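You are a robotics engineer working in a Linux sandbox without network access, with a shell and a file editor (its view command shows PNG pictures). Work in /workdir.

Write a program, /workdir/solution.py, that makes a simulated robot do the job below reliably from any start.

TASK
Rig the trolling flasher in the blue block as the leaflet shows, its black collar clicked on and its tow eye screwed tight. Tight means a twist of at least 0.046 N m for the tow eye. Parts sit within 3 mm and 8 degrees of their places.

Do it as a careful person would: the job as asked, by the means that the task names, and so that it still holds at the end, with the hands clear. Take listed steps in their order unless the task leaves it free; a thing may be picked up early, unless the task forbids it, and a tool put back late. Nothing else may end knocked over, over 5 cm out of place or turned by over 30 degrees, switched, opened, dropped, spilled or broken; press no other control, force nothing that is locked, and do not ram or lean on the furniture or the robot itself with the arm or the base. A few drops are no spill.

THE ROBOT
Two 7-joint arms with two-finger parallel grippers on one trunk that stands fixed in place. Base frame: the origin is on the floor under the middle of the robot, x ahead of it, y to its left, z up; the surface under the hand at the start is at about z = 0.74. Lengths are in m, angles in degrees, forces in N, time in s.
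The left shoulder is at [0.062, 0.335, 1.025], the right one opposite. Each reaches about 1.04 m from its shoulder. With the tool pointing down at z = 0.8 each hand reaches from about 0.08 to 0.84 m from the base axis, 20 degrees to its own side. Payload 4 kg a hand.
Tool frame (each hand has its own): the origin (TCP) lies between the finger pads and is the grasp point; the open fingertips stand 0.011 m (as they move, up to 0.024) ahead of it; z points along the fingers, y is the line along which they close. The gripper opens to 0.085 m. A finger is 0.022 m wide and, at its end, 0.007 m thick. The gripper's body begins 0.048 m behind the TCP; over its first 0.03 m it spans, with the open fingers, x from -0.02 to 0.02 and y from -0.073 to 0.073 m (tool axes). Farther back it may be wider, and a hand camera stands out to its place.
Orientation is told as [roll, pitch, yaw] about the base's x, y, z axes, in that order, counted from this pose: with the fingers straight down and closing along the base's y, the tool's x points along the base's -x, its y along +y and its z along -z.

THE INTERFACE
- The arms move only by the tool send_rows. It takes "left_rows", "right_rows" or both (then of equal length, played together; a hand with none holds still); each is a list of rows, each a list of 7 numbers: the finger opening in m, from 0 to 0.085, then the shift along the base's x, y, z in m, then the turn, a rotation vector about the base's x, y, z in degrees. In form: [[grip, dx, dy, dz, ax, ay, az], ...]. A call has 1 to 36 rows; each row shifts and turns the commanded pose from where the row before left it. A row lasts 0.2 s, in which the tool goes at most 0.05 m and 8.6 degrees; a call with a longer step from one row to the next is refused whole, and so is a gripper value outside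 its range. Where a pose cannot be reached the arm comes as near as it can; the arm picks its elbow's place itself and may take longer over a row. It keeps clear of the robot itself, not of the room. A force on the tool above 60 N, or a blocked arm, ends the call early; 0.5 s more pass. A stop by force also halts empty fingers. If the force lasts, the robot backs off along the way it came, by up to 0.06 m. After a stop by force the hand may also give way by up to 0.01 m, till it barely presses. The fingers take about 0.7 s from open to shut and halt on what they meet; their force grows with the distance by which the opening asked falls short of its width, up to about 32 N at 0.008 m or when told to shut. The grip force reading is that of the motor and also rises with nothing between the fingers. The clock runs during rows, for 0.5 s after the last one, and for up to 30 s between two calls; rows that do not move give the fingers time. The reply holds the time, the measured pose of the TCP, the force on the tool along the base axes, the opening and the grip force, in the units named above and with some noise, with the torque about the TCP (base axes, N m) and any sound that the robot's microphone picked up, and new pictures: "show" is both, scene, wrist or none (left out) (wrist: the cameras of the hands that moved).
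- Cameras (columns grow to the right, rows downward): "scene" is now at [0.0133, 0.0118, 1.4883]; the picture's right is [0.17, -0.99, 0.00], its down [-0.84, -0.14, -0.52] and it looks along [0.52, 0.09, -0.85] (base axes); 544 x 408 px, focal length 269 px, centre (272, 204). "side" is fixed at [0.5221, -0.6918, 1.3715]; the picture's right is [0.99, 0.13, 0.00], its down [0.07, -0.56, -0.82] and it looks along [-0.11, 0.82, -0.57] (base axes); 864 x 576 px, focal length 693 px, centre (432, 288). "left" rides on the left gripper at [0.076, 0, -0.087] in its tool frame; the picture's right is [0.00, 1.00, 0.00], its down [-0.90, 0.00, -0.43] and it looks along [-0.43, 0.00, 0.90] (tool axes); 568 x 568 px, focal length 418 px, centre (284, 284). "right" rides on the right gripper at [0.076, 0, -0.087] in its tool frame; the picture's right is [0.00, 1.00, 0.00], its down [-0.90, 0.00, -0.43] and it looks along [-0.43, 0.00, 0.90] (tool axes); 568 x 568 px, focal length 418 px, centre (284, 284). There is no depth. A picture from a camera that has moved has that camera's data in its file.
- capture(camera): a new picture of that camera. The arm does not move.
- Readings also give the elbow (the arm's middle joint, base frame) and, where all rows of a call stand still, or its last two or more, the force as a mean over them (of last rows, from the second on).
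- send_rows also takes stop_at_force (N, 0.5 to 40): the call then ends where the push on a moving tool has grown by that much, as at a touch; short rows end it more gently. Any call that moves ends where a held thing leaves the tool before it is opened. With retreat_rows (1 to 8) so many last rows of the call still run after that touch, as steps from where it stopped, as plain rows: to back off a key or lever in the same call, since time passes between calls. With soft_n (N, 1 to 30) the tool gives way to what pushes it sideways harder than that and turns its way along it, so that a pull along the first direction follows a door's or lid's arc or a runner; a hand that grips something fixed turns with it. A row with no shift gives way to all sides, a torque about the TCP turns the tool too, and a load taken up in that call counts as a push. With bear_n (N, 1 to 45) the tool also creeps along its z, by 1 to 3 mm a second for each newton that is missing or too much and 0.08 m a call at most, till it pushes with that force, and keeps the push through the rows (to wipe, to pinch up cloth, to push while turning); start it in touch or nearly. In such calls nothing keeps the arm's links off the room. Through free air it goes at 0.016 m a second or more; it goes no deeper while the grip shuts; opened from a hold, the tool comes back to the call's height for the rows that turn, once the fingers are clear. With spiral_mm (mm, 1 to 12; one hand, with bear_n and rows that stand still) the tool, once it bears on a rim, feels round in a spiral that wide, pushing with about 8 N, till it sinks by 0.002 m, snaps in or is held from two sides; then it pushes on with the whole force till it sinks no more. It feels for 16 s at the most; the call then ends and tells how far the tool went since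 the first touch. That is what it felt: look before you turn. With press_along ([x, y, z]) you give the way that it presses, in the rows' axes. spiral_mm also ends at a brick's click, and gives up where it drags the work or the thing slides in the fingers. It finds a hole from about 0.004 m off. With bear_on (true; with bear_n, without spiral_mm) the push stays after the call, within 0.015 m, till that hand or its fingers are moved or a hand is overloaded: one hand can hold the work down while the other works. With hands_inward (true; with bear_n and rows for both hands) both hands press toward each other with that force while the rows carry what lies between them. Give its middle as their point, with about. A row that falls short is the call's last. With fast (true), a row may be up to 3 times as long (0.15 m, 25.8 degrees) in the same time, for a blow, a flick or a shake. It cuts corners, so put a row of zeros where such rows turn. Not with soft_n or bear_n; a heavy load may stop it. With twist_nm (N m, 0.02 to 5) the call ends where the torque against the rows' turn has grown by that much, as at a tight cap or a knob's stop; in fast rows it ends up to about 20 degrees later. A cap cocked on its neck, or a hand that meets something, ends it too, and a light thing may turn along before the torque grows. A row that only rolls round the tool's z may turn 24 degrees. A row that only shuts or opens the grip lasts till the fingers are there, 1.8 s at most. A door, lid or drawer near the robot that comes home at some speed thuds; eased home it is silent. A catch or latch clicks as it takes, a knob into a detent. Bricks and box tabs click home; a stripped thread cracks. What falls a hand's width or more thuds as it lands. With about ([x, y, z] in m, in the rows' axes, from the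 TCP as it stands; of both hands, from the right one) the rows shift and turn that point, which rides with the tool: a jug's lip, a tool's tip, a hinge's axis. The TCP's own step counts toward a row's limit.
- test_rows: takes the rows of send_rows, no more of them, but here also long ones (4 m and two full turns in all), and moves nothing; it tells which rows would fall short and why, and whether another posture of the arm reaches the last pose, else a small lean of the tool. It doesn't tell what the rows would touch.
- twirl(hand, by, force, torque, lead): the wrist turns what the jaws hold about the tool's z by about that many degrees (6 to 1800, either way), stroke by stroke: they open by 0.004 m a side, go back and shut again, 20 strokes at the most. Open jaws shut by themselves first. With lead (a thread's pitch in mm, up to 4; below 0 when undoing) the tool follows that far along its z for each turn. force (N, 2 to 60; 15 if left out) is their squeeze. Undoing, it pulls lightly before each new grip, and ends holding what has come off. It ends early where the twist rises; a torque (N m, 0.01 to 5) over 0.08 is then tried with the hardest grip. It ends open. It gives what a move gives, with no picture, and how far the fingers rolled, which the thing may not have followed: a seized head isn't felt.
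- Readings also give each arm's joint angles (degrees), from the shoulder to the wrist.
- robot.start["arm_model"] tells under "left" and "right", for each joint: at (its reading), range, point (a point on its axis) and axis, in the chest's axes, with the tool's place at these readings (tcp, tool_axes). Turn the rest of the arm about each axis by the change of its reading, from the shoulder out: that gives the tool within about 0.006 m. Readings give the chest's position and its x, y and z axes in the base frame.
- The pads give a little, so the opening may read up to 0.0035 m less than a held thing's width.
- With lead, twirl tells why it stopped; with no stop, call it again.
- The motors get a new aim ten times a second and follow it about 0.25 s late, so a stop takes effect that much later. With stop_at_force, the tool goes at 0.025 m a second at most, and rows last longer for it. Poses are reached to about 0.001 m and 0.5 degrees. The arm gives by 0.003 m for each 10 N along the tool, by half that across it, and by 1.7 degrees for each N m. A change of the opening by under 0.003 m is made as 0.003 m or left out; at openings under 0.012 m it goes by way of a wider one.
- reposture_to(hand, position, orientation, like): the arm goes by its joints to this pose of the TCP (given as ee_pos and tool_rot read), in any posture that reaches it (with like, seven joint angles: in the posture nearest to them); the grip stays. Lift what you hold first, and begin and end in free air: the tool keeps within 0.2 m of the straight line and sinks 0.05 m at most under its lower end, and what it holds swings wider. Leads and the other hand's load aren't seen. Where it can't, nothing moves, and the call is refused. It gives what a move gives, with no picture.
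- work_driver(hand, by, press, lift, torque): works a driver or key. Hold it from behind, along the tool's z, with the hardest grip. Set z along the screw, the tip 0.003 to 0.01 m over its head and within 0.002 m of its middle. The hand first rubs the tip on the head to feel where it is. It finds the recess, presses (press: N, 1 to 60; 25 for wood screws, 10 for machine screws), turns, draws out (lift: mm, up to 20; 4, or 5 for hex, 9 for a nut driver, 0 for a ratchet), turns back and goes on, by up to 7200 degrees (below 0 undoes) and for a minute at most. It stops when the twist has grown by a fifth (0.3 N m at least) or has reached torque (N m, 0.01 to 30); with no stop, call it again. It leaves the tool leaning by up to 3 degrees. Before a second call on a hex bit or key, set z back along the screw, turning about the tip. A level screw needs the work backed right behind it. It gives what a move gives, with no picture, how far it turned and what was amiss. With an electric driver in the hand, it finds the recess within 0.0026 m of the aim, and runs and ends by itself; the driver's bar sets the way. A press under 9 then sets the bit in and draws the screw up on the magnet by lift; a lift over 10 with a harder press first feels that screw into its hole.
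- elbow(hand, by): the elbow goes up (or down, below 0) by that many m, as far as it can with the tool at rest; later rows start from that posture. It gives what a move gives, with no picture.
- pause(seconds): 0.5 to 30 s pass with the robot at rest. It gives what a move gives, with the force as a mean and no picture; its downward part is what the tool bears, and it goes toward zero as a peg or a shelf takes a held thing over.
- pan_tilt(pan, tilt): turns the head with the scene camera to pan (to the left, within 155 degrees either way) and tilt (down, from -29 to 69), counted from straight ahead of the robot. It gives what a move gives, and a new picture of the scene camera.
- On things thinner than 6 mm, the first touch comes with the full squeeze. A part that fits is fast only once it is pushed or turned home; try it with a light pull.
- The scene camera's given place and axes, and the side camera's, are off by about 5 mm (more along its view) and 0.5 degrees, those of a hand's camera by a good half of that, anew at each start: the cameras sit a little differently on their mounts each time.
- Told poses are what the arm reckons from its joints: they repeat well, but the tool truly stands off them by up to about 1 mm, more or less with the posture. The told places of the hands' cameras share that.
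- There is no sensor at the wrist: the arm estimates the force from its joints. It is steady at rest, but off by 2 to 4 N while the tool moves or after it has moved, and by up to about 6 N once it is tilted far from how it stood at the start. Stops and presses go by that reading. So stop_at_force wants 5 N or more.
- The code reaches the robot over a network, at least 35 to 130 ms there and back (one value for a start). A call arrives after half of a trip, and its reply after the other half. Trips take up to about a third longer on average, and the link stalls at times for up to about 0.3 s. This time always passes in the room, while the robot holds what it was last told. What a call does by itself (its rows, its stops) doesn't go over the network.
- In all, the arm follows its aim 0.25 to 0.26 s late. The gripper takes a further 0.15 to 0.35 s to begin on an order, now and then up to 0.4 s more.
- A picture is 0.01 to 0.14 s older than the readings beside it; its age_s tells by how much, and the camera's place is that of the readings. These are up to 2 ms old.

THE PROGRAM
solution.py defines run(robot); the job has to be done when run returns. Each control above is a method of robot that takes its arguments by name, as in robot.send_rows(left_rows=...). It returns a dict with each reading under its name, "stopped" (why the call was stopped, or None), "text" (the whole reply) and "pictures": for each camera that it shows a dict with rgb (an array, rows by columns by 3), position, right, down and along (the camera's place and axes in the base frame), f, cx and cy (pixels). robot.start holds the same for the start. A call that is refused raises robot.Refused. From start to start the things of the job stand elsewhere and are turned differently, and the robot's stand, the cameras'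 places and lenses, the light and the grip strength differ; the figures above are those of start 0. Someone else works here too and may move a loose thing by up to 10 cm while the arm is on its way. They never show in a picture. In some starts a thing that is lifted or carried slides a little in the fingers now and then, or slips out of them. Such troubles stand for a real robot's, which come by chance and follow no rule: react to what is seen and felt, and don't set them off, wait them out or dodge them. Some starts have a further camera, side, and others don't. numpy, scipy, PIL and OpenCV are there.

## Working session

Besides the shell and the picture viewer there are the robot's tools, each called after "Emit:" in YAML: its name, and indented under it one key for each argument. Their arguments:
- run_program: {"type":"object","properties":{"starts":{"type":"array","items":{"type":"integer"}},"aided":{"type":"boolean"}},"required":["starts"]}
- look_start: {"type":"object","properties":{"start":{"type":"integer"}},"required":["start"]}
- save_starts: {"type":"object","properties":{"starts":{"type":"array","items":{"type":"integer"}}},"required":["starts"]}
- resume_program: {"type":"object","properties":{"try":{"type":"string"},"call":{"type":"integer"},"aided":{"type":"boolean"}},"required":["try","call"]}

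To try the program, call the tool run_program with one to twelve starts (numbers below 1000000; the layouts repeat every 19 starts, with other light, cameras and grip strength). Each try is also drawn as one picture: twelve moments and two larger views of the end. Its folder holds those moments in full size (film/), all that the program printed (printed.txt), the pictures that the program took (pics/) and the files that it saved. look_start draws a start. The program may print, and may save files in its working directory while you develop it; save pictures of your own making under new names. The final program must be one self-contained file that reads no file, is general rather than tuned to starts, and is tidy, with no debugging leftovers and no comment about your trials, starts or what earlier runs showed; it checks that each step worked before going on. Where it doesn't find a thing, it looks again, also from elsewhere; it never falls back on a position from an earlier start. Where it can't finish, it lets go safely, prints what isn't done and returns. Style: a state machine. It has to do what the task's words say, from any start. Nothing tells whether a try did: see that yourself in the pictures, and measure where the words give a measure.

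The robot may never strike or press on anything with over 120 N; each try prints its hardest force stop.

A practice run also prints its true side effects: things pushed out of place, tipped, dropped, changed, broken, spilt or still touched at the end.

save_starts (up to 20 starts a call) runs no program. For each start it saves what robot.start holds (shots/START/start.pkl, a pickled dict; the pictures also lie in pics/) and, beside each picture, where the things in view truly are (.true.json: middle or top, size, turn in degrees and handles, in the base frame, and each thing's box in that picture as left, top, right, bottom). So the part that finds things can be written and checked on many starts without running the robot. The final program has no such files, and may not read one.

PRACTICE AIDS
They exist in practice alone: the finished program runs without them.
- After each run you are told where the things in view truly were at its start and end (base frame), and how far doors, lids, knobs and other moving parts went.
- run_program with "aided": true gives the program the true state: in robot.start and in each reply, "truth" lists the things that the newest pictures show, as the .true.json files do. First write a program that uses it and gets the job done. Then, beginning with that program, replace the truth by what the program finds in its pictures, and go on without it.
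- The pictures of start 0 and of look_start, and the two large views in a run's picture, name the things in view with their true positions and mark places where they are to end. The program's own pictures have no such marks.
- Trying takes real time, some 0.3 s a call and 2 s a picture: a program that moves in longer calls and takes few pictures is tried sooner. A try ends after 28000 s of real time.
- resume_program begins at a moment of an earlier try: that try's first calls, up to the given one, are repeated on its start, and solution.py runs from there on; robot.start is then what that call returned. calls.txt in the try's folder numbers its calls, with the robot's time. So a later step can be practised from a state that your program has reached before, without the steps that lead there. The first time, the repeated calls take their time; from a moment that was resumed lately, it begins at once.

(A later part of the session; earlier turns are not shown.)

```bash
cd /workdir; cat src/e_motion.py src/f_grasp.py
```

```text
# ---------------------------------------------------------------- moving about

PARKED = np.array([0.0, 0, 0, 52, 0, 95, 0])


def joint_line(a, b, step):
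    return np.linspace(a, b, int(abs(b - a).max() / step) + 2)[1:]


class Mover:
    """Takes the hands from place to place, clear of the things on the bench and of the walls round it.

    Long ways are made by the joints, short ones by rows.
    """

    def __init__(self, robot):
        self.robot = robot
        self.arms = [Arm(robot, "right"), Arm(robot, "left")]
        self.bench = None

    def hull(self, arm):
        """Boxes round a hand and what it holds."""
        boxes = hand_boxes(arm.opening if arm.load else max(arm.grip, arm.opening))
        if not arm.load:
            return boxes
        points = arm.held(arm.load.shape.cloud)
        cells = np.floor(points / 0.025) @ [1, 100, 10000]
        lumps = [points[cells == cell] for cell in np.unique(cells)]
        return np.concatenate([boxes, [[lump.min(0) - MM, lump.max(0) + MM] for lump in lumps]])

    def roomy(self, arm, track):
        """Whether the forearm and hand keep off the walls, the robot and what stands tall, along a joint path."""
        if track is None:
            return False
        cloud = self.bench.cloud(arm.load)
        tall = cloud[cloud[:, 2] > 0.92][::3]
        posts = np.array([[0, 0], *[each.chain.shoulder[:2] for each in self.arms]])
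        here = arm.chain.forward(arm.joints)[1][3:, :2].max(0)
        walls = np.maximum(self.bench.board.p[:2] + WALLS, here + 0.02)
        for q in track[::-2]:
            tool, points, _ = arm.chain.forward(q)
            forearm, fist = np.linspace(points[3], points[5], 6), np.linspace(points[5], tool.p, 5)
            limb = np.concatenate([forearm, fist])
            if np.any(limb[:, :2] > walls) or points[3, 2] < arm.chain.shoulder[2] + 0.07:
                return False
            if norm(limb[:, :2]).min() < 0.16 or norm(fist[:, None, :2] - posts).min() < 0.15:
                return False
            if len(tall) and norm(forearm[:, None] - tall).min() < 0.075:
                return False
        return True

    def postures(self, arm, poses):
        """Postures at the first of some poses, from which the arm can go through the others."""
        path = spread(poses)
        return (q for q in arm.chain.postures(poses[0]) if self.roomy(arm, arm.chain.follow(q, path)))

    def reaches(self, arm, *poses):
        return next(self.postures(arm, poses), None) is not None

    def clear(self, arm, poses, margin):
        boxes, cloud = self.hull(arm), self.bench.cloud(arm.load)
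        return all(min(self.bench.room(pose, boxes, cloud), self.bench.headroom(pose, boxes)) > margin for pose in poses)

    def free_above(self, arm, pose):
        """The lowest pose over a given one that has free air all round, as far as the arm reaches."""
        for _ in range(30):
            higher = pose.shifted(UP * 0.01)
            if self.clear(arm, [pose], 0.028) or norm(arm.chain.wrist(higher)) > 0.715:
                break
            pose = higher
        return pose

    def passable(self, arm, stops):
        """Whether the arm can go by its joints from stop to stop."""
        if any(q is None for q in stops):
            return False
        track = np.concatenate([joint_line(a, b, 2.5) for a, b in zip(stops, stops[1:])])
        if not self.roomy(arm, track) or not all(arm.chain.within(q) for q in stops[1:]):
            return False
        tools = [arm.chain.forward(q)[0] for q in track]
        ends = np.array([arm.chain.forward(stops[0])[0].p, tools[-1].p])
        return all(self.clear(arm, [tool], min(0.025, norm(ends - tool.p).min() / 4)) for tool in tools[::-1])

    def joint_route(self, arm, goal):
        """The stops of the lowest way by the joints that touches nothing, or None."""
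        start = arm.joints
        routes = [[start, goal]]
        for height in (0.9, 0.98, 1.05, 1.11, 1.17):
            a, b = arm.chain.lifted(start, height), arm.chain.lifted(goal, height)
            routes += [[start, a, goal], [start, b, goal], [start, a, b, goal]]
        routes += [[start, a, PARKED, b, goal], [start, PARKED, goal]]
        for lift, bend in itertools.product((15, 30, 45), (0, 20, -15)):
            c, d = (q - [0, min(lift, q[1] + 15), 0, -bend, 0, 0, 0] for q in (start, goal))
            routes += [[start, c, b, goal], [start, a, d, goal], [start, c, d, goal], [start, c, PARKED, d, goal]]
        return next((stops for stops in routes if self.passable(arm, stops)), None)

    def ride(self, arm, stops, goal):
        """Goes along a route in hops that keep the tool near a straight line."""
        hops = [q for a, b in zip(stops, stops[1:]) if abs(b - a).max() > 1 for q in arm.chain.hops(a, b)]
        poses = [arm.chain.forward(q)[0] for q in hops[:-1]] + [goal]
        for pose, q in zip(poses, hops):
            if not arm.reposture(pose, q):
                half = (arm.joints + q) / 2
                if not (arm.reposture(arm.chain.forward(half)[0], half) and arm.reposture(pose, q)):
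                    return False
        return True

    def glance(self, arm, *steps):
        """A picture from the first of some nearby places that the hand can get to, else from where it is."""
        for step in steps:
            path = spread([arm.aim, arm.aim.shifted(step)])
            if norm(arm.chain.wrist(path[-1])) < 0.722 and self.roomy(arm, arm.chain.follow(arm.joints, path)):
                if self.clear(arm, path[-1:], 0.004):
                    return arm.look(path[-1], step=0.015)
        return arm.look()

    def look_down(self, arm, eye, target):
        """A picture taken from eye, or from a little farther out, toward a target; None if the arm can't get there."""
        arm.grip = OPEN
        for ahead, az in itertools.product((0, 0.04, 0.08), (0, 40, -40)):
            place = eye + [ahead, 0, 0]
            along = unit(target - place)
            right = unit(np.cross(along, heading(az)))
            if self.go(arm, Pose(place, np.c_[right, np.cross(along, right), along]) @ arm.mount.inverse()):
                return arm.look()
        return None

    def sweep(self, turn_number):
        """Pictures from above along the whole board, each half by the hand on its side; each turn from other places."""
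        board, views = self.bench.board, []
        for k, y in enumerate(np.linspace(0.41, -0.41, 7 + turn_number % 3)):
            eye = board([(0.08, -0.05)[(k + turn_number) % 2], y, 0.4])
            views.append(self.look_down(self.arms[int(y > 0.01)], eye, board([-0.03 * (turn_number % 2), 0.8 * y, 0])))
        return [view for view in views if view]

    def leave(self, arm):
        """Rises into free air."""
        risen = self.free_above(arm, arm.aim)
        if risen is not arm.aim:
            arm.move(risen, step=0.02)

    def go(self, arm, goal, then=()):
        """Brings a hand to a goal, in a posture from which it can go on through the poses of then; tells if it did."""
        for other in self.arms:
            if other is not arm:
                self.park(other)
        if norm(goal.p - arm.aim.p) < 0.2 and norm(rotvec(goal.R @ arm.aim.R.T)) < 0.6:
            if self.clear(arm, spread([arm.aim, goal])[1:], 0.005):
                if self.roomy(arm, arm.chain.follow(arm.joints, spread([arm.aim, goal, *then]))) and arm.move(goal):
                    return True
        self.leave(arm)
        entry = self.free_above(arm, goal)
        if not self.clear(arm, spread([entry, goal]), 0.002):
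            return False
        for q in self.postures(arm, [entry, goal, *then]):
            stops = self.joint_route(arm, q)
            if stops and self.ride(arm, stops, entry) and (entry is goal or arm.move(goal, step=0.02)):
                return True
        return False

    def travel(self, arm, goal, then=()):
        if not self.go(arm, goal, then):
            raise Trouble("the %s arm finds no way" % arm.name)

    def park(self, arm):
        """Folds an arm up out of the way."""
        if abs(arm.joints - PARKED)[[1, 3, 5]].max() < 8 and norm(arm.pose.p - arm.chain.forward(PARKED)[0].p) < 0.03:
            return
        self.leave(arm)
        stops = self.joint_route(arm, PARKED)
        if not (stops and self.ride(arm, stops, arm.chain.forward(PARKED)[0])):
            raise Trouble("the %s arm cannot make way" % arm.name)


# ---------------------------------------------------------------- ways to take a part

TILTS = np.arange(-38, 63, 4.0)  # at which the hand can work close over the board
ODD_HOLDS = ((0, 0), (0, 7), (0, -7), (0, 8.5), (0, -8.5), (25, -6), (25, -9), (38, -9), (-25, 9), (-36, 8))  # tilt, mm across the pads


def spread_for(width):
    """The opening with which the fingers go round a part."""
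    return min(OPEN, width + 0.012)


def landing(kind, held, width):
    """How best to let a held part go over a level floor: its cost, the tool's pose and whether the part will stand."""
    leans = np.array([lean(hand(0, tilt) @ held.axis) for tilt in TILTS])
    stands = leans.min() < kind.rock
    misses = leans if stands else abs(leans - kind.lying)
    corners, options = box_corners(hand_boxes(spread_for(width))), []
    for tilt, miss in zip(TILTS, misses):
        if miss < (kind.rock if stands else misses.min() + 10):
            pose = kind.shape.resting(hand(0, tilt) @ held.R, np.zeros(3), 0.0) @ held.inverse()
            drop = max(0.0, -pose(corners)[:, 2].min())
            options.append((drop / MM + 4 * (miss / max(kind.rock, 5)) ** 2, pose.shifted(UP * (drop + 0.3 * MM)), stands))
    return min(options, key=lambda option: option[0])


class Grasp:
    """A way to take a thing: the hand's axes and a spot in the thing's frame, and the point between the pads for it.

    With a final one the thing can go straight to its place; else it is set down first.
    """

    def __init__(self, pose, axes, spot, pinch, width, cost=0.0, final=True):
        self.pose, self.spot, self.width, self.cost, self.final = pose, spot, width, cost, final
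        self.tool, self.pinch, self.opening = pinching(spot, axes, pinch), pinch, spread_for(width)

    @property
    def way_off(self):
        """The direction from which the fingers come, and in which they lift the thing."""
        closing = self.pose.R @ self.tool.R[:, 1]
        return self.pose.axis if lean(self.pose.axis) < 42 else unit(UP - closing * closing[2])


def grasps_of(part, floor):
    if part.shape is SHAFT:
        return shaft_grasps(part)
    if part.shape is LEAF and part.fallen:
        return leaf_grasps(part)
    return standing_grasps(part) if part.stands else lying_grasps(part, floor)


def shaft_grasps(part):
    """Ways to take the lying shaft: near its tab and deep in the fingers, as far as what is under it allows."""
    kind, down = part.kind, azimuth(-part.pose.R[2])
    holds, dips = kind.hold + np.array([0, -10, 15, 35, 60, 90]) * MM, np.array([11, 7, 5, 3.8, 2.8]) * MM
    for axes, bother in ((hand(down, kind.tilt), 0), (hand(down + 180, -40), 8)):
        tilt = hand_angles(part.pose.R @ axes)[1]
        for hold, dip in itertools.product(holds, dips):
            cost = bother + (kind.dip - dip) / MM + abs(hold - kind.hold) / 0.008
            yield Grasp(part.pose, axes, UP * hold, pinch_point(kind.width, dip, tilt), kind.width, cost)


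def standing_grasps(part):
    """Ways to take a part that stands. A carrier that leans swings in the grip, so it has to be stood up first."""
    kind, spot = part.kind, UP * part.kind.hold
    steady = part.shape is not CARRIER or lean(part.pose.axis) < 10
    for angle in kind.spins:
        yield Grasp(part.pose, hand(angle, kind.tilt), spot, pinch_point(kind.width, kind.dip, kind.tilt), kind.width, 0, steady)
        for tilt, x in ODD_HOLDS if not kind.perch else ():
            pinch = pinch_point(kind.width, kind.dip, tilt, x * MM)
            yield Grasp(part.pose, hand(angle, tilt), spot, pinch, kind.width, 14 + abs(x) / 7, False)


def leaf_grasps(part):
    """Ways to take a fallen leaf: by its faces if it is steep, else across its widest part, where that has air under it."""
    by_faces = [(z, 0, cover, 1.2) for z in (70, 55, 40, 25, 10) for cover in (8, 3)]
    by_rim = [(40, x, cover, 31) for x in (0, 4, -4, 7.5, -7.5) for cover in (9, 6.5, 4.5)]
    for angle, tilt in itertools.product((0, 90, 180, 270), range(-180, 180, 8)):
        axes = hand(angle, tilt)
        _, closing, fingers = part.pose.R[2] @ axes
        for z, x, cover, width in np.array(by_rim if angle % 180 else by_faces) * MM if abs(closing) < 0.72 and fingers < -0.5 else ():
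            cost = 10 + 8 * (1 + fingers) + (9 * MM - cover + abs(x) / 3) / MM + max(0, abs(tilt) - 66) / 20
            grasp = Grasp(part.pose, axes, UP * z, np.array([x, 0, fingertip(width) - cover]), width, cost, False)
            if grasp.tool.local(LEAF.corners)[:, 2].min() > fingertip(width) - 0.05:
                yield grasp


def lying_grasps(part, floor):
    """Ways to take a part that has fallen over: across its axis, by its ends or, if nothing else fits, askew."""
    kind = part.kind
    for pose in part.ends():
        toward = azimuth(pose.axis)
        ways = [(az, UP * kind.hold, kind.width) for az in toward + np.arange(0, 360, 180 if lean(pose.axis) < 160 else 30)]
        if kind.reversible:
            ways.append((toward + 90, kind.shape.middle, kind.shape.height))
        for az, spot, width in ways:
            dip = min(pose(spot)[2] - floor - 0.7 * MM, 10 * MM)
            for tilt in (58, 52, 40, 28, 16, 8, 0, -8, -16, -24, -31, -38):
                for x in (-7, -3.5, 0, 3.5, 7) + (-8.5, 8.5) * (tilt == 0):
                    pinch = pinch_point(width, dip, tilt, x * MM)
                    cover = fingertip(width) - pinch[2]
                    if cover < 2.5 * MM:
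                        continue
                    grasp = Grasp(pose, pose.R.T @ hand(az, tilt), spot, pinch, width, max(0, 4 * MM - cover) / MM + abs(x) / 14)
                    held = grasp.tool.inverse()
                    on_shaft = upright_tilt(held.axis)
                    threads = kind.shape in (BEAD, KEEL, TUBE, CONE) and (50 < on_shaft < 67 or -39 < on_shaft < -30)
                    if threads and abs(held.axis[1]) < 0.1:
                        hang = -grasp.tool(np.array([[-PAD_HALF, 0, fingertip(width)], [PAD_HALF, 0, fingertip(width)]]))[:, 2].min()
                        grasp.cost += 2 * (on_shaft < 0) + max(0, hang) / 0.004
                    else:
                        cost, _, stands = landing(kind, held, width)
                        grasp.cost, grasp.final = grasp.cost + cost + (6 if stands else 20), False
                    yield grasp
    for az, (tilt, x) in itertools.product(range(0, 360, 15), ODD_HOLDS + ((52, -7),)):
        across = (part.cloud - part.middle) @ heading(az + 90)
        spot = part.middle + heading(az + 90) * (across.max() + across.min()) / 2
        pinch = pinch_point(np.ptp(across), spot[2] - floor - 0.7 * MM, tilt, x * MM)
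        yield Grasp(part.pose, part.pose.R.T @ hand(az, tilt), part.pose.local(spot), pinch, np.ptp(across), 45, False)
```

```bash
cd /workdir; sed -n 1,400p src/g_job.py
```

```text
# ---------------------------------------------------------------- the job

ORDER = ["shaft", "keel weight", "green bead", "star bush", "disc star", "collar", "red bead", "leaf carrier", "core tube",
         "leaf", "leaf", "leaf", "leaf", "leaf hood", "red bead", "nose cone", "green bead", "tow eye"]
TAB_DEPTH = 18.5 * MM
LEAF_SEAT = np.array([22, 0, 3]) * MM
OVERHANG = 14 * MM  # of a flat part's middle, when it leans off the board
CRAMPED = 0.1  # from the shaft, where the hand has no room once the star is on
TRIES = 7  # for each step
TIGHT = 0.07  # N m; 0.046 are asked for
PITCH = 0.7  # mm
PLAIN = 0.22  # how plainly a picture has to show a part on the rig


class Rigger(Mover):
    """The job as a state machine: each state does one thing, checks it, and returns the next state."""

    def __init__(self, robot):
        super().__init__(robot)
        self.part = self.grasp = self.arm = None
        self.block = self.shaft = self.side = None
        self.sweeps = self.troubles = self.handlings = 0
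        self.clicked = self.felt = self.square = False
        self.misleading, self.useless, self.trails = [], [], {}

    def run(self):
        state = self.get_bearings
        while state:
            try:
                state = state()
            except (Trouble, self.robot.Refused) as trouble:
                print("Step %d: %s." % (len(self.rig) + 1, trouble))
                self.troubles += 1
                state = self.recover if self.troubles < TRIES else self.finish
            checkpoint(self, state)

    @property
    def rig(self):
        return self.bench.rig if self.bench else []

    def rigged(self, shape):
        return [thing for thing in self.rig if thing.shape is shape]

    # ------------------------------------------------------------ looking round

    def get_bearings(self):
        """Finds the hands' cameras and the board. Till it is surveyed, all that is low over the board counts as taken."""
        pictures = self.robot.start["pictures"]
        self.bench = Bench(find_board(fixed_view(pictures["scene"])))
        self.bench.fixtures = [Body(BOARD, self.bench.board.shifted(UP * 0.18))]
        for arm in self.arms:
            arm.mount, share = find_mount(pictures[arm.name])
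            log(arm, "mount %.2f" % share)
        return self.survey

    def survey(self):
        """Finds all the parts that are not yet on the rig; if one is missing, with a second set of pictures."""
        if self.arm and self.arm.load:
            return self.place()
        views = []
        for _ in range(2):
            views += self.sweep(self.sweeps)
            self.sweeps += 1
            if views and self.find_things(views):
                break
        return self.next_part

    def find_things(self, views):
        """Puts what the pictures show on the bench, and tells whether that is all and beyond doubt."""
        first, bench = self.block is None, self.bench
        if first:
            board = best_move(BOARD, bench.board, views, shifts(*LEVEL * 0.03))
            bench = Bench(fit(BOARD, board, views, [0.01, 0.01, 0.0001], [0.01, 0.01, 2])[0])
        search = Search(bench, views, bench.board([0.06, 0, 0]), np.array([0.3, 0.56]), 2 * MM, self.misleading)
        search.explain(*bench.rig, *[Body(STAR_ROUND, star.pose) for star in self.rigged(STAR)])
        search.explain(*[body for body in bench.fixtures if body.shape in (LEAFLET, STANDS[LEAFLET])])
        bench.loose = [thing for thing in bench.loose if self.still_there(search, thing)]
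        search.explain(*bench.loose)
        needed, complete = ORDER[len(bench.rig):] + ["leaflet", "block"] * first, True
        for kind in KINDS.values():
            for _ in range(needed.count(kind.name) - sum(thing.kind is kind for thing in bench.loose)):
                thing, quality = search.find_anywhere(kind) if first else self.find_lost(search, kind)
                note("survey", thing, None, quality, views if kind.shape is EYE or not first else [])
                complete &= quality > kind.sure
                if quality > (1 if first else 0.6) * kind.sure:
                    (bench.loose if kind.name in ORDER else bench.fixtures).append(thing)
                    search.explain(thing)
                    if first and kind.shape in STANDS and thing.stands:
                        bench.fixtures.append(Body(STANDS[kind.shape], thing.pose))
                        search.explain(bench.fixtures[-1])
            if kind.shape is LEAFLET:
                search.explain_room()
        blocks = [body for body in bench.fixtures if body.shape is BLOCK]
        if blocks and (complete or self.sweeps > 1):
            self.bench, self.block = bench, blocks[0]
        return complete

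    @staticmethod
    def still_there(search, thing):
        quality, pose = search.rate(thing.kind, thing.pose)
        note("kept", thing, None, quality, [])
        thing.measured = False
        return quality > thing.kind.sure and norm(pose(thing.shape.middle) - thing.middle) < 0.006

    def stands(self, shape):
        return [body for body in self.bench.fixtures if body.shape is STANDS[shape]]

    def free_stands(self, shape):
        loads = [arm.load for arm in self.arms]
        taken = [thing.pose.p for thing in self.bench.loose if thing.perched and thing not in loads]
        return [stand for stand in self.stands(shape) if all(norm(place - stand.pose.p) > 0.015 for place in taken)]

    def miss(self, thing, last):
        """Takes a thing off the bench. One that does not roll will be near the way from there to where it was missed."""
        self.bench.forget(thing)
        self.trails[thing.kind] = np.r_[np.linspace(thing.middle, last(thing.shape.middle), 6), self.trails.get(thing.kind, np.zeros((0, 3)))]

    def find_lost(self, search, kind):
        """A part that is not where it was, and how well it fits the pictures. A leaf may be back in the rack."""
        search.trail = self.trails.get(kind) if kind.perch else None
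        options = [search.find_anywhere(kind, fallen=True)]
        for stand in self.free_stands(LEAF) if kind.shape is LEAF else ():
            quality, pose = search.rate(kind, stand.pose)
            options.append((Thing(kind, pose), quality))
        return max(options, key=lambda option: option[1])

    def find_again(self, thing, views):
        """A closer measure of a thing that should be in these pictures; None if it is not."""
        kind, prior = thing.kind, thing.pose
        if thing.perched:
            rough = best_move(kind.shape, prior, views, shifts(*LEVEL * 0.006))
            pose, quality = fit(kind.shape, rough, views, [0.003, 0.003, 0.001], [1, 1, 4], pivot=UP * kind.hold)
        elif kind.shape is SHAFT:
            pose, quality = fit_fallen_shaft(prior, views)
        else:
            search = Search(self.bench, views, thing.middle, kind.shape.radius + 0.02, MM)
            search.explain(*[body for body in self.bench.bodies(thing) if body.cloud[:, 2].max() > thing.middle[2] + 0.015 or not kind.perch])
            found, quality = search.find(kind, thing.fallen, [prior])
            pose = found.pose
            if kind.shape is LEAF:
                pose = read_leaf(pose, views)
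        note("located", Thing(kind, pose), prior, quality, views)
        return pose if quality > 0.47 else None

    # ------------------------------------------------------------ choosing and taking

    def next_part(self):
        """Picks the part that is due. Before the star makes the rig wide, what lies close round it is cleared away."""
        if len(self.rig) == len(ORDER):
            return self.check_rig
        loose = sorted(self.bench.loose, key=lambda thing: self.from_block(thing.middle) * (-1 if thing.perched else 1))
        due = [thing for thing in loose if self.is_due(thing)]
        if not due:
            raise Trouble("the %s is not to be seen" % ORDER[len(self.rig)])
        if due[0].shape is STAR and self.troubles < 3:
            due = [thing for thing in loose if self.from_block(thing.middle) < CRAMPED and not thing.kind.perch] or due
        self.part = due[self.troubles // 3 % len(due)]
        return self.approach

    def is_due(self, thing):
        return thing.kind.name == ORDER[len(self.rig)]

    def from_block(self, point):
        return norm((point - self.block.pose.p)[:2])

    def strain(self, arm, pose):
        """How awkward a pose is for an arm."""
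        wrist = arm.chain.wrist(pose)
        az, tilt = hand_angles(pose.R)
        askew = abs(wrap(az - azimuth(wrist)))
        straight = max(0, 30 - askew) / 10 * (tilt > 40)
        crossed = max(0, -(wrist + arm.chain.shoulder)[1] * np.sign(arm.chain.shoulder[1]) - 0.03) / 0.05
        return (max(0, askew - 70) / (20 if tilt > 25 else 50) + straight + crossed + max(0, norm(wrist) - 0.63) / 0.02
                + max(0, 0.36 - norm(wrist)) / 0.02 + max(0, 0.2 - (wrist + arm.chain.shoulder)[0]) / 0.03)

    def effort(self, arm, pose):
        """The strain of a pose, and the bother of turning the hand to it or of changing hands."""
        return self.strain(arm, pose) + (angle_between(pose.R, arm.aim.R) / 90 if arm is self.arm else 3)

    def grasps(self, part):
        """The arms and grasps that can take a part, the best first; once it is measured, rather those at hand.

        A fallen leaf that cannot be brought to the rack may still be taken, to be laid down elsewhere.
        """
        bench = self.bench
        cloud, options = np.concatenate([bench.cloud(self.part), bench.rim_near(part)]), []
        for grasp in grasps_of(part, bench.floor(part.middle)):
            pose = grasp.pose @ grasp.tool
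            if bench.headroom(pose, hand_boxes(grasp.opening)) < (0.8 if part.flat else -0.5) * MM:
                continue
            for grasp.opening, bother in ((grasp.opening, 0), (grasp.width + 0.006, 12)):
                boxes = hand_boxes(grasp.opening)
                gap = min(bench.room(pose.shifted(grasp.way_off * z), boxes, cloud) for z in (0, 0.012, 0.025, 0.045, 0.07))
                if gap > 1.0 * MM:
                    cost = grasp.cost + bother + max(0, 0.012 - gap) / 0.002 + max(0, 0.004 - gap) / 0.0005
                    options += [(cost + self.effort(arm, pose) - 3 * self.at_hand(arm, pose), arm, grasp) for arm in self.arms]
                    break
        spare = []
        for _, arm, grasp in sorted(options, key=lambda option: option[0]):
            pose = grasp.pose @ grasp.tool
            if self.leads_on(arm, grasp):
                if self.reaches(arm, pose.shifted(grasp.way_off * 0.08), pose):
                    yield arm, grasp
            elif part.flat:
                spare.append((arm, grasp, pose))
        yield from ((arm, grasp) for arm, grasp, pose in spare if self.reaches(arm, pose.shifted(grasp.way_off * 0.08), pose))

    def at_hand(self, arm, pose):
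        return self.part.measured and arm is self.arm and angle_between(pose.R, arm.aim.R) < 20

    def leads_on(self, arm, grasp):
        """Whether the arm can go on with a grasp: to a stand, to the block, or to the shaft from straight above."""
        if not grasp.final:
            return not self.part.flat or any(self.ways_back(arm, grasp.tool.inverse(), grasp.width))
        if self.part.shape is SHAFT:
            return any(self.reaches(arm, *poses) for poses in self.ways_to_block(arm, grasp.tool.inverse()))
        if self.part.shape not in (EYE, LEAF):
            return True
        return norm(arm.chain.wrist(Pose(self.shaft.pose(UP * (SHAFT.height + 0.04)), hand(0, 0)))) < 0.715

    def approach(self):
        """Goes over the part and measures it closely; if that calls for another grasp, goes there anew."""
        part = self.part
        self.handlings += 1
        if self.handlings % 20 == 0:
            raise Trouble("the %s does not come to lie as it should" % part.kind.name)
        for arm, grasp in itertools.islice(self.grasps(part), 20):
            if self.at_hand(arm, grasp.pose @ grasp.tool):
                self.grasp = grasp
                return self.take
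            if self.inspect(arm, grasp.pose @ grasp.tool, grasp.pose(grasp.spot)):
                return self.approach
        for aside in (0, 0.045, 0.08) * (not part.measured):
            spot = part.middle + UP * 0.015 + aside * heading(azimuth(part.middle - self.block.pose.p))
            views = [(arm, Pose(spot, hand(az, tilt))) for arm in self.arms for az in range(-180, 180, 30) for tilt in (10, 40)]
            for arm, pose in sorted(views, key=lambda view: self.effort(*view) + lean(-view[1].axis) / 20):
                if self.inspect(arm, pose, part.middle):
                    return self.approach
        if part.measured and not part.perched and self.bench.inset(part.middle) > -0.02 * part.flat:
            return self.slide_part
        raise Trouble("there is no way to take the %s" % part.kind.name)

    def looks_over(self, pose, lowest):
        """Openings, each with two poses over a pose of the hand, in which it touches nothing and its camera sees the part."""
        cloud, narrow = self.bench.cloud(), min(OPEN, 2 * self.part.shape.radius + 0.02)
        for rise, (opening, first, second) in itertools.product(
                lowest + np.arange(0, 0.1, 0.02), ((OPEN, 0.028, -0.02), (narrow, 0.04, 0), (narrow, -0.04, 0), (narrow, 0, 0))):
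            looks = [pose.shifted(UP * (rise + z) + side * pose.R[:, 1]) for z, side in ((0.03, first), (0.01, second))]
            path, boxes = spread([*looks, pose.shifted(UP * (rise + 0.01))]), hand_boxes(opening)
            if all(self.bench.room(each, boxes, cloud) > 0.005 for each in path):
                yield opening, looks

    def inspect(self, arm, pose, spot):
        """Measures the part from two places over a pose of the hand, and tells whether the arm got there."""
        part = self.part
        lowest = max(0.02, part.cloud[:, 2].max() - spot[2] + 0.012)
        for arm.grip, looks in itertools.islice(self.looks_over(pose, lowest), 3):
            if self.reaches(arm, *looks, pose):
                if arm.grip < arm.opening - 0.005:
                    arm.move(rest=3)
                if self.go(arm, looks[0], [looks[1], pose]):
                    break
        else:
            return False
        self.arm = arm
        pose = self.find_again(part, [arm.look(), arm.look(looks[1])])
        if not pose:
            self.miss(part, part.pose)
            self.misleading.append(part.middle)
            raise Trouble("the %s is not where it was" % part.kind.name)
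        for stand in self.stands(part.shape) if part.perched else ():
            if norm(stand.pose.p - part.pose.p) < 0.015:
                stand.pose = pose
        part.measured, part.pose = norm(pose(part.shape.middle) - part.middle) < 0.012, pose
        return True

    def take(self):
        arm, part, grasp = self.arm, self.part, self.grasp
        part.pose = grasp.pose
        pose, up = part.pose @ grasp.tool, grasp.way_off
        arm.grip = grasp.opening
        arm.move(pose.shifted(up * (arm.aim.p[2] - pose.p[2])), rest=2)
        arm.settle(pose.shifted(up * (0.026 if part.flat else 0.016)), grasp.pinch, rise=6 * MM)
        if not arm.slide(up * ((pose.p - arm.pose.p) @ up), step=0.003, stop_at_force=10) and arm.pose.p[2] > pose.p[2] + 2.5 * MM:
            raise Trouble("the fingers met something beside the %s" % part.kind.name)
        arm.set_grip(0.0, rest=3)
        log(arm, "shut", pose)
        if not max(-0.004, -grasp.width / 2) < arm.opening - grasp.width < 0.003:
            arm.set_grip(max(arm.opening + 0.006, grasp.opening), rest=3)
            raise Trouble("the %s is not between the fingers" % part.kind.name)
        held = arm.pose.inverse() @ part.pose
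        arm.load, arm.held, arm.width = part, held.shifted([0, -held(grasp.spot)[1], 0]), arm.opening
        self.check_hold([arm.look(arm.aim.shifted(up * 0.01), arm.aim.shifted(up * 0.045), step=0.012)])
        return self.place()

    def place(self):
        """The state that puts the held part in its place, or down if it is not yet due or needs another grip."""
        if not (self.grasp.final and self.is_due(self.part)):
            return self.lay_aside()
        return {SHAFT: self.stand_shaft, LEAF: self.slot_leaf, EYE: self.start_eye}.get(self.part.shape, self.thread)

    def check_hold(self, views):
        """Measures how the part sits between the fingers, where it may have slid."""
        arm, shape, spot = self.arm, self.part.shape, self.grasp.spot
        if self.part.kind.perch:
            return
        views, prior = [view.in_hand() for view in views], arm.held
        arm.held, share = fit(shape, prior, views, [0.001, 0.0003, 0.001], [1, 3, 1], reaches=(5, 3, 2, 2), pivot=spot)
        across = np.cross([0, 1, 0], unit(prior(spot) - arm.mount.p))
        slid = best_move(shape, prior, views, np.array([[*across * 0.005, 0, 0, 0], [0, 0, 0, 0, 0.35, 0]]), spot)
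        slid, slid_share = fit(shape, slid, views, [0.002, 0.0003, 0.002], [1, 5, 1], reaches=(5, 3, 2, 2), pivot=spot)
        note("slid", Thing(self.part.kind, slid), prior, slid_share, [])
        if slid_share > share + 0.08:
            arm.held, share = slid, slid_share
        note("held", Thing(self.part.kind, arm.held), prior, share, views)

    def check_rim_hold(self, view):
        """Measures how a leaf sits when held by its rim: it can slide along itself and swing about the pads."""
        arm, views = self.arm, [view.in_hand(self.arm.held)]
        rough = best_move(LEAF, Pose(), views, np.array([[0, 0, 0.008, 0, 0, 0], [0, 0, 0, 0.3, 0, 0]]))
        pose, share = fit(LEAF, rough, views, [0.0003, 0.0003, 0.002], [4, 1, 1])
        note("held", Thing(self.part.kind, arm.held @ pose), arm.held, share, [view.in_hand()])
        arm.held = arm.held @ pose

    def let_go(self, pose):
        """Opens the fingers on the part where it now stands."""
        arm = self.arm
        arm.load, arm.lost, self.part.pose, self.part.measured = None, None, pose, False
        arm.set_grip(spread_for(arm.width), rest=3)

    def free_spots(self, least=0.02):
        """Bare places on the board, with the gap that the part would leave there to the nearest thing."""
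        grid = np.mgrid[-1:1.01:0.1, -1:1.01:0.05].reshape(2, -1).T * (self.bench.half - 0.035)
        spots, cloud = self.bench.board(np.c_[grid, np.zeros(len(grid))]), self.bench.cloud(self.part)
        gaps = cKDTree(cloud[:, :2]).query(spots[:, :2])[0] - self.part.shape.radius
        return [(spot, gap) for spot, gap in zip(spots, gaps) if gap > least and self.from_block(spot) > 1.4 * CRAMPED]

    def set_down(self):
        """Puts a part on a bare spot: upright if the hand can turn it so, else on its side."""
        arm, part = self.arm, self.part
        boxes, cloud = hand_boxes(spread_for(arm.width)), self.bench.cloud(part)
        _, over_origin, stands = landing(part.kind, arm.held, arm.width)
        options = []
        for spot, gap in self.free_spots():
            for az in azimuth(spot - arm.chain.shoulder) + np.array([0, 50, -50, 90, -90]):
                pose = Pose(at_height(spot, BOARD_Z), spin(az)) @ over_origin
                cost = self.effort(arm, pose) + max(0, 0.06 - gap) / 0.008 + abs(spot[1] - self.bench.board.p[1]) / 0.15
                options.append((cost + max(0, 0.06 - self.bench.inset(spot)) / 0.02, pose))
        for _, pose in sorted(options, key=lambda option: option[0])[:600]:
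            if min(self.bench.room(pose.shifted(UP * z), boxes, cloud) for z in (0, 0.03, 0.06)) > 0.012:
                if self.reaches(arm, pose.shifted(UP * 0.08), pose) and self.go(arm, pose.shifted(UP * 0.03), [pose]):
                    break
        else:
            raise Trouble("there is no room to set the %s down" % part.kind.name)
        arm.move(pose.shifted(UP * 0.008), step=0.01)
        self.lower(0.009, step=0.001, force=6)
        log(arm, "set down", pose)
        landed = arm.pose @ arm.held
        axes = swing(landed.axis, UP) @ landed.R if stands else landed.R
        self.let_go(part.shape.resting(axes, landed(part.shape.middle), BOARD_Z))
        part.fallen = True
        arm.slide(UP * (part.shape.height + 0.02), step=0.012)
        return self.approach if self.is_due(part) else self.next_part

    def ways_back(self, arm, held, width):
        """The places on the free stands to which the arm can bring a part that it holds so, the easiest first.

        There are none for a fallen leaf that is held by its faces: it was too steep to tell which way round it is.
        """
        shape, boxes, cloud, options = self.part.shape, hand_boxes(spread_for(width)), self.bench.cloud(self.part), []
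        stands = [] if self.part.flat and width < 0.01 else self.free_stands(shape)
        for stand, angle in itertools.product(stands, range(0, 360, 30 if shape is STAR else 180)):
            place = stand.pose @ Pose(R=spin(angle))
            goal = place @ held.inverse()
            gap = self.bench.headroom(goal, boxes)
            gap = min([gap] + [self.bench.room(goal.shifted(UP * z), boxes, cloud) for z in (0, 0.025, 0.05) if gap > 0])
            if gap > 3 * MM:
                options.append((self.strain(arm, goal) + max(0, 0.015 - gap) / 0.003, place, goal))
        for _, place, goal in sorted(options, key=lambda option: option[0]):
            if self.reaches(arm, goal.shifted(UP * 0.08), goal):
                yield place

    def put_back(self):
        """Puts a leaf, the star or the shaft on its stand, from where it can be taken with the right grip."""
        arm, part = self.arm, self.part
        for place in self.ways_back(arm, arm.held, arm.width):
            goal = place @ arm.held.inverse()
            if self.go(arm, goal.shifted(UP * 0.04), [goal]):
                break
        else:
            return self.set_down
        if not self.grasp.final:
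            self.check_rim_hold(arm.look())
        if part.shape is not LEAF:
            arm.settle(place.shifted(UP * 0.014) @ arm.held.inverse(), arm.held.p, rise=6 * MM)
            self.lower(0.015, step=0.0012, force=6)
            log(arm, "back")
        elif not self.sink_leaf(place):
```

```bash
cd /workdir; sed -n 400,720p src/g_job.py
```

```text
        elif not self.sink_leaf(place):
            raise Trouble("the leaf does not go into the rack")
        self.let_go(place)
        part.fallen = part.shape is not LEAF
        arm.slide(UP * 0.03 - (0.03 * arm.aim.axis if part.shape is LEAF else 0), step=0.008)
        return self.approach

    def lower(self, distance, down=-UP, step=0.0015, force=7):
        """Lowers the held part till it meets something, and tells where its foot is then."""
        self.arm.slide(down * distance, step=step, stop_at_force=force)
        return self.arm.pose(self.arm.held.p)

    def count_in(self):
        """Takes the part as done."""
        self.bench.forget(self.part)
        self.rig.append(self.part)
        self.troubles, self.handlings, self.misleading, self.useless = 0, 0, [], []
        return self.next_part

    # ------------------------------------------------------------ a part that lies flat or is hemmed in

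    def edge_places(self):
        """Turns and shifts after which a flat part leans off the board, a leaf with its foot down; the nearest first.

        The board's near edge is left out, as the table ends close behind it.
        """
        part, bench, options = self.part, self.bench, []
        for point in bench.rim[3::7]:
            out = bench.outward(point)
            angle = wrap(out - azimuth(-part.pose.axis)) if part.shape is LEAF else wrap(out - part.pose.yaw, 90)
            shift = (point + OVERHANG * heading(out) - part.middle) * [1, 1, 0]
            if norm(shift) < 0.006:
                self.useless.append(point)
            if abs(wrap(out - bench.board.yaw)) < 135 and bench.inset(point - 0.05 * heading(out)) > 0.049:
                options.append((norm(shift) / 0.05 + abs(angle) / 30, point, (angle, shift)))
        for _, point, goal in sorted(options, key=lambda option: option[0]):
            there = Thing(part.kind, bench.settled(part.shape, slide_path(part.middle, goal, goal)[-1] @ part.pose), True)
            if self.untried(point) and cKDTree(bench.cloud(part)).query(there.cloud)[0].min() > 0.012:
                if any(self.leads_on(*best) for best in itertools.islice(self.grasps(there), 1)):
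                    yield goal

    def untried(self, place):
        return all(norm(place - each) > 0.035 for each in self.useless)

    def slides(self):
        """Turns and shifts that bring the part on, the best first.

        A flat one goes over the edge once it lies square before it, and else to a bare spot on the way there;
        it turns only while it travels. Failing that, a part goes away from what hems it in.
        """
        part, cloud, rim = self.part, self.bench.cloud(self.part), self.part.cloud
        low = part.middle[2] + 2.5 * MM if part.flat else rim[:, 2].min() - 3 * MM
        plan, beside = Plan(part.shape, part.pose), cloud[(cloud[:, 2] > low) & (cloud[:, 2] < rim[:, 2].max() + 0.012)]

        def gaps(start, end):
            return np.array([plan.outside(move.local(beside)).min(initial=0.03) for move in slide_path(part.middle, start, end, 0.008)])

        def free(start, end):
            gap = gaps(start, end)
            return np.all(gap > np.minimum(gap[0] - 2 * MM + 0.2 * MM * np.arange(len(gap)), 4 * MM))

        here, options, spots = (0, np.zeros(3)), [], [spot for spot, _ in self.free_spots(-0.02)[::2] if self.untried(spot)]
        for goal in itertools.islice(self.edge_places(), 8 * (part.flat and np.ptp(rim[:, 2]) < 0.03)):
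            if abs(goal[0]) < 18 and norm(goal[1]) < 0.12 and free(here, goal):
                yield goal
            for spot, share in itertools.product(spots, (1, 0)):
                shift = (spot - part.middle) * [1, 1, 0]
                angle = share * np.clip(goal[0], -norm(shift) / MM, norm(shift) / MM)
                cost = norm(shift) / 0.1 + max(0, norm(goal[1] - shift) - 0.07) / 0.03 + abs(goal[0] - angle) / 15
                options.append((cost, (angle, shift), goal))
        vias = (via for _, via, goal in sorted(options, key=lambda option: option[0]) if free(here, via) and free(via, goal))
        yield from itertools.islice(vias, 100)
        for nudge in sorted([(0, shift) for shift in circle(36) * 0.05], key=lambda nudge: -gaps(here, nudge).mean()):
            if self.bench.inset(part.middle + nudge[1]) > 0.025 and self.untried(part.middle + nudge[1]):
                if gaps(here, nudge).min() > gaps(here, here)[0] - 3 * MM or free(here, nudge):
                    yield nudge

    def fingertips_on(self, moves, opening):
        """Arms and paths of the hand with which the fingertips can lead the part through moves, the best first.

        One fingertip at least stays over the board.
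        """
        part, options = self.part, []
        top = at_height(part.middle, part.cloud[norm((part.cloud - part.middle)[:, :2]) < opening / 2 + 0.008, 2].max())
        cloud, boxes = self.bench.cloud(part), hand_boxes(opening)
        cloud = cloud[cloud[:, 2] > top[2] + 2.5 * MM * part.flat]
        sides = azimuth(part.pose.axis) + np.array([90, -90]) if part.shape is LEAF else part.pose.yaw + np.arange(0, 360, 15)
        for az, tilt in itertools.product(sides, (0, 12, -12, 25, -25, 38, -38, 50, 62)):
            start = pinching(top, hand(az, tilt), np.array([-np.sign(tilt) * PAD_HALF, 0, fingertip(opening)]))
            path, tips = [move @ start for move in moves], top + np.outer([1, -1], heading(az + 90) * opening / 2)
            if min(self.bench.inset(move(tips)).max() for move in moves) > 0.003:
                if all(self.bench.room(pose, boxes, cloud) > 2 * MM for pose in [start.shifted(UP * 0.03), *path]):
                    options += [(self.effort(arm, start) + self.strain(arm, path[-1]) + abs(tilt) / 10, arm, path) for arm in self.arms]
        return [option[1:] for option in sorted(options, key=lambda option: option[0])]

    def slide_part(self):
        """Slides a part that cannot be taken where it is under the fingertips; failing that, takes its neighbour away."""
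        part = self.part
        if self.bench.inset(part.middle) > 0.03:
            self.useless.append(part.middle)
        for slide, opening in ((slide, opening) for slide in self.slides() for opening in (0.048,) * part.flat + (0.004,)):
            moves = slide_path(part.middle, (0, np.zeros(3)), slide)
            for arm, path in self.fingertips_on(moves, opening):
                if self.reaches(arm, path[0].shifted(UP * 0.06), *path):
                    arm.set_grip(opening, rest=3)
                    if self.go(arm, path[0].shifted(UP * 0.03), path):
                        self.arm = arm
                        self.lead(path)
                        part.pose, part.measured = self.bench.settled(part.shape, moves[-1] @ part.pose), False
                        return self.approach
        near = [thing for thing in self.bench.loose if thing is not part and not thing.kind.perch and norm(thing.middle - part.middle) < 0.17]
        if not near:
            raise Trouble("there is no way to slide the %s" % part.kind.name)
        self.part, self.useless = min(near, key=lambda thing: norm(thing.middle - part.middle)), []
        return self.approach

    def lead(self, path):
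        """Sets the fingertips down at the start of a path and leads them along it under a light push."""
        arm = self.arm
        arm.settle(path[0].shifted(UP * 0.008))
        arm.slide(-UP * 0.022, step=0.0012, stop_at_force=6)
        log(arm, "touch", path[0])
        arm.press(8, -UP)
        for first in range(1, len(path), 7):
            poses = [Pose(at_height(pose.p, arm.aim.p[2]), pose.R) for pose in path[first:first + 7]]
            arm.press(8, -UP, *poses, rest=0, turn_step=1.5)
            log(arm, "led", poses[-1])
        arm.slide(UP * 0.012, step=0.0015)
        arm.slide(UP * 0.02, step=0.005)

    # ------------------------------------------------------------ the shaft

    def ways_to_block(self, arm, held):
        """For either way round of the tab, the tool's poses: two to look from, at the slot's mouth, in it, and drawn back."""
        goals = [self.block.pose @ Pose(UP * BLOCK.height, spin(angle)) @ held.inverse() for angle in (0, 180)]
        for goal in sorted(goals, key=lambda pose: self.strain(arm, pose)):
            looks = [goal.shifted(UP * 0.025 + way * goal.R[:, 1]) for way in (0.045, -0.045)]
            yield *looks, goal, goal.shifted(-UP * TAB_DEPTH), goal.shifted(self.way_out(goal) + UP * 0.007)

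    def stand_shaft(self):
        """Puts the shaft's tab into the block's slot."""
        arm, block = self.arm, self.block
        for first, second, goal, *rest in self.ways_to_block(arm, arm.held):
            if self.go(arm, first, [second, goal, *rest]):
                break
        else:
            return self.lay_aside()
        views, prior = [arm.look(), arm.look(second)], block.pose
        rough = best_move(BLOCK, prior, views, shifts(*LEVEL * 0.005))
        block.pose, share = fit(BLOCK, rough, views, [0.003, 0.003, 0.0002], [0.01, 0.01, 2])
        note("block", block, prior, share, views)
        goal, mouth = block.pose @ prior.inverse() @ goal, block.pose.p[2] + BLOCK.height
        arm.move(goal.shifted(UP * 0.015), step=0.02)
        for along, across in ((0, 0), (1.5, 0), (-1.5, 0), (0, 1.2), (0, -1.2), (3, 0), (-3, 0), (0, 2.4), (0, -2.4)):
            arm.settle(goal.shifted(block.pose.R @ [along * MM, across * MM, 0.004]), arm.held.p)
            depth = self.work_tab_in(mouth)
            if depth > TAB_DEPTH - 0.003:
                self.let_go(Pose(block.pose(UP * (BLOCK.height - TAB_DEPTH)), block.pose.R))
                self.shaft, self.felt = self.part, True
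                return self.draw_back
            arm.slide(UP * (depth + 0.006), step=0.005)
        raise Trouble("the shaft does not go into the block")

    def work_tab_in(self, mouth):
        """Lowers the tab; where it sticks in the slot, twists it to and fro under a push. Tells how deep it has got."""
        arm = self.arm
        depth, twist = mouth - self.lower(TAB_DEPTH + 0.008, force=8)[2], 0
        log(arm, "in %.1f" % (depth / MM))
        for angle in (0, 2, -2, 4, -4, 7, -7, 0):
            if not 0.5 * MM < depth < TAB_DEPTH - 0.003:
                break
            foot = arm.pose(arm.held.p)
            arm.press(12 if depth < 0.005 else 20, -UP, swung(arm.aim, foot, angle - twist))
            depth, twist = mouth - arm.pose(arm.held.p)[2], angle
            log(arm, "twisted %d: %.1f" % (angle, depth / MM))
        if depth > TAB_DEPTH - 0.003:
            arm.press(15, -UP)
            log(arm, "home %.1f" % ((mouth - arm.pose(arm.held.p)[2]) / MM))
        return depth

    def measure_shaft(self, views):
        """Measures the shaft's lean from the sides of its bare upper stretch."""
        height, last = self.stack_height(), self.rig[-1]
        pieces = [Rod(max(height / MM + 1, 150), SHAFT.height / MM - 0.5)]
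        if SHAFT.height - height < 0.04:
            pieces += last.shape.raised(height - last.shape.height)
        bare = Shape(*pieces)
        upright = Pose(self.shaft.pose.p, self.block.pose.R)
        pivot = UP * TAB_DEPTH / 2
        rough = best_move(bare, upright, views, np.c_[np.zeros((2, 3)), LEVEL * np.radians(2.6)], pivot)
        pose, share = fit(bare, rough, views, 0.0001, [1.5, 1.5, 0.01], reaches=(2, 2), pivot=pivot)
        note("shaft", Thing(Kind("rod", bare, "", 0, 223, 0), pose), upright, share, views)
        if share < 0.45:
            raise Trouble("the shaft's tip is not to be seen")
        self.shaft.pose = Pose(upright.p, pose.R)

    def stack_height(self, count=None):
        """How far up the shaft the parts on it reach, or the first of them."""
        return 25 * MM + sum(thing.kind.rise for thing in self.rig[1:count])

    def on_axis(self, thing):
        """Where a rigged thing sits if the shaft stands plumb."""
        height = self.stack_height(self.rig.index(thing)) - thing.kind.sink
        return Pose(self.shaft.pose.p + UP * height, spin(thing.pose.yaw))

    def on_shaft(self, height, az):
        """The tool pose that has the held part's foot at a height on the shaft, with the camera side toward az."""
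        held, shaft = self.arm.held, self.shaft.pose
        axis = -UP if self.part.shape is EYE else held.axis
        R = hand(az, upright_tilt(axis))
        return pinching(shaft(UP * height), swing(R @ axis, shaft.axis) @ R, held.p)

    def lower_on_shaft(self, height, **options):
        """Lowers the held part along the shaft toward a height, and tells how far above that it has stopped."""
        shaft, arm = self.shaft.pose, self.arm
        foot = self.lower(shaft.local(arm.pose(arm.held.p))[2] - height, -shaft.axis, **options)
        log(arm, "lowered to %.1f: %.1f short" % (height / MM, (shaft.local(foot)[2] - height) / MM))
        return shaft.local(foot)[2] - height

    # ------------------------------------------------------------ parts that go on the shaft

    def looks_at_tip(self, az):
        """Two poses from which the camera sees the shaft's tip beside the held part."""
        over = self.on_shaft(SHAFT.height + 0.014, az)
        back = -np.sign(hand_angles(over.R)[1] - 5) * heading(az)
        reach = max(0.045, norm(self.part.shape.corners[:, :2]).max() + 0.02)
        if back @ heading(az) > 0:
            reach = 0.015
        return [over.shifted(reach * back + way * heading(az + 90)) for way in (0.045, -0.045)]

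    def can_thread(self):
        """Whether the hand clears the shaft and the parts on it, as the part now sits in the fingers."""
        tilt = upright_tilt(self.arm.held.axis)
        return 44 < tilt < 70 or -42 < tilt < -26

    def sides(self, seat):
        """From where the hand can come to the shaft, the best first; after a trouble, rather from another side."""
        arm = self.arm
        cloud, boxes = self.bench.cloud(self.part, *self.rig), hand_boxes(spread_for(arm.width))
        square, options = self.block.pose.yaw - (self.on_shaft(seat, 0) @ arm.held).yaw, []
        for angle in range(0, 360, 10):
            az = square + angle
            low, looks = self.on_shaft(seat, az), self.looks_at_tip(az)
            away = low.shifted(self.way_out(low) + UP * 0.02)
            gap = min(self.bench.room(pose, boxes, cloud) for pose in (low, away))
            if gap > 3 * MM:
                cost = self.effort(arm, low) + max(self.strain(arm, pose) for pose in looks) + max(0, 0.02 - gap) / 0.003
                cost += {STAR: 12, CARRIER: 4}.get(self.part.shape, 0) * (angle % 90 > 0)
                cost += 5 * (self.troubles > 0 and self.side is not None and abs(wrap(az - self.side)) < 25)
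                options.append((cost, az, (looks[0].shifted(UP * 0.02), *looks, self.on_shaft(SHAFT.height, az), low, away)))
        for _, az, poses in sorted(options, key=lambda option: option[0]):
            if self.reaches(arm, *poses):
                yield az, poses[1:]

    def way_out(self, pose):
        """The level step that takes open fingers off the shaft."""
        return -0.06 * unit(pose.axis * [1, 1, 0])

    def thread(self):
        """Puts the held part over the shaft's tip."""
        arm, shape = self.arm, self.part.shape
        top, seat, self.felt = SHAFT.height, self.seat_height(), False
        for self.side, poses in itertools.islice(self.sides(seat), 8 * self.can_thread()):
            if self.go(arm, poses[0], poses[1:]):
                break
        else:
            return self.lay_aside()
        views = [arm.look(), arm.look(poses[1])]
        self.measure_shaft(views)
        self.check_hold(views)
        if not self.can_thread():
            return self.lay_aside()
        arm.move(self.on_shaft(top + 0.014, self.side), step=0.02)
        arm.settle(self.on_shaft(top + 0.004, self.side), arm.held.p)
        log(arm, "settled", self.on_shaft(top + 0.004, self.side))
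        arm.heard = ""
        entry = min(0.014, top - seat - 0.002)
        if self.lower_on_shaft(top - entry, force=8) > max(entry - 0.005, 0.002):
            raise Trouble("the %s does not go over the shaft" % self.part.kind.name)
        note("entered", Thing(self.part.kind, arm.pose @ arm.held), None, 0, [arm.look()])
        return self.seat

    def seat(self):
        """Lowers the part onto the one below and lets go. If it slips, it slides there by itself."""
        arm, part = self.arm, self.part
        try:
            self.descend(self.seat_height())
            if part.shape is COLLAR:
                self.push_till_click()
        except Trouble:
            if arm.load:
                raise
        self.let_go(Pose(self.shaft.pose(UP * self.seat_height()), (arm.pose @ arm.held).R))
        return self.press_collar if part.shape is COLLAR and not self.clicked else self.draw_back

    def seat_height(self):
        return self.stack_height() - self.part.kind.sink

    def descend(self, seat):
        """The star and the collar have to find the bush's boss on their way down, the hood the tips of the leaves.

        The other parts slide the last bit by themselves if the fingers meet the rig first.
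        """
        arm, shape = self.arm, self.part.shape
        wide_bore, near = shape in (STAR, COLLAR), {COLLAR: 0.0045, STAR: 0.003, HOOD: 0.003}.get(shape, 0.02)
        if SHAFT.height - seat > 0.035:
            self.lower_on_shaft(seat + 0.018, step=0.005, force=10)
        for offset in np.r_[np.zeros((1, 3)), circle(4) * 1.2 * MM]:
            if wide_bore:
                arm.settle(self.on_shaft(seat + 0.013, self.side).shifted(offset), arm.held.p)
            else:
                arm.slide(offset)
            above = self.lower_on_shaft(seat - 0.005, step=0.0012, force=6) - 0.005
            if above < near:
                self.felt = -0.003 < above < 0.0045
                return
            arm.slide(UP * 0.008 - offset * (not wide_bore), step=0.004)
        raise Trouble("the %s does not go down to its place" % self.part.kind.name)

    def push_till_click(self):
        arm = self.arm
```

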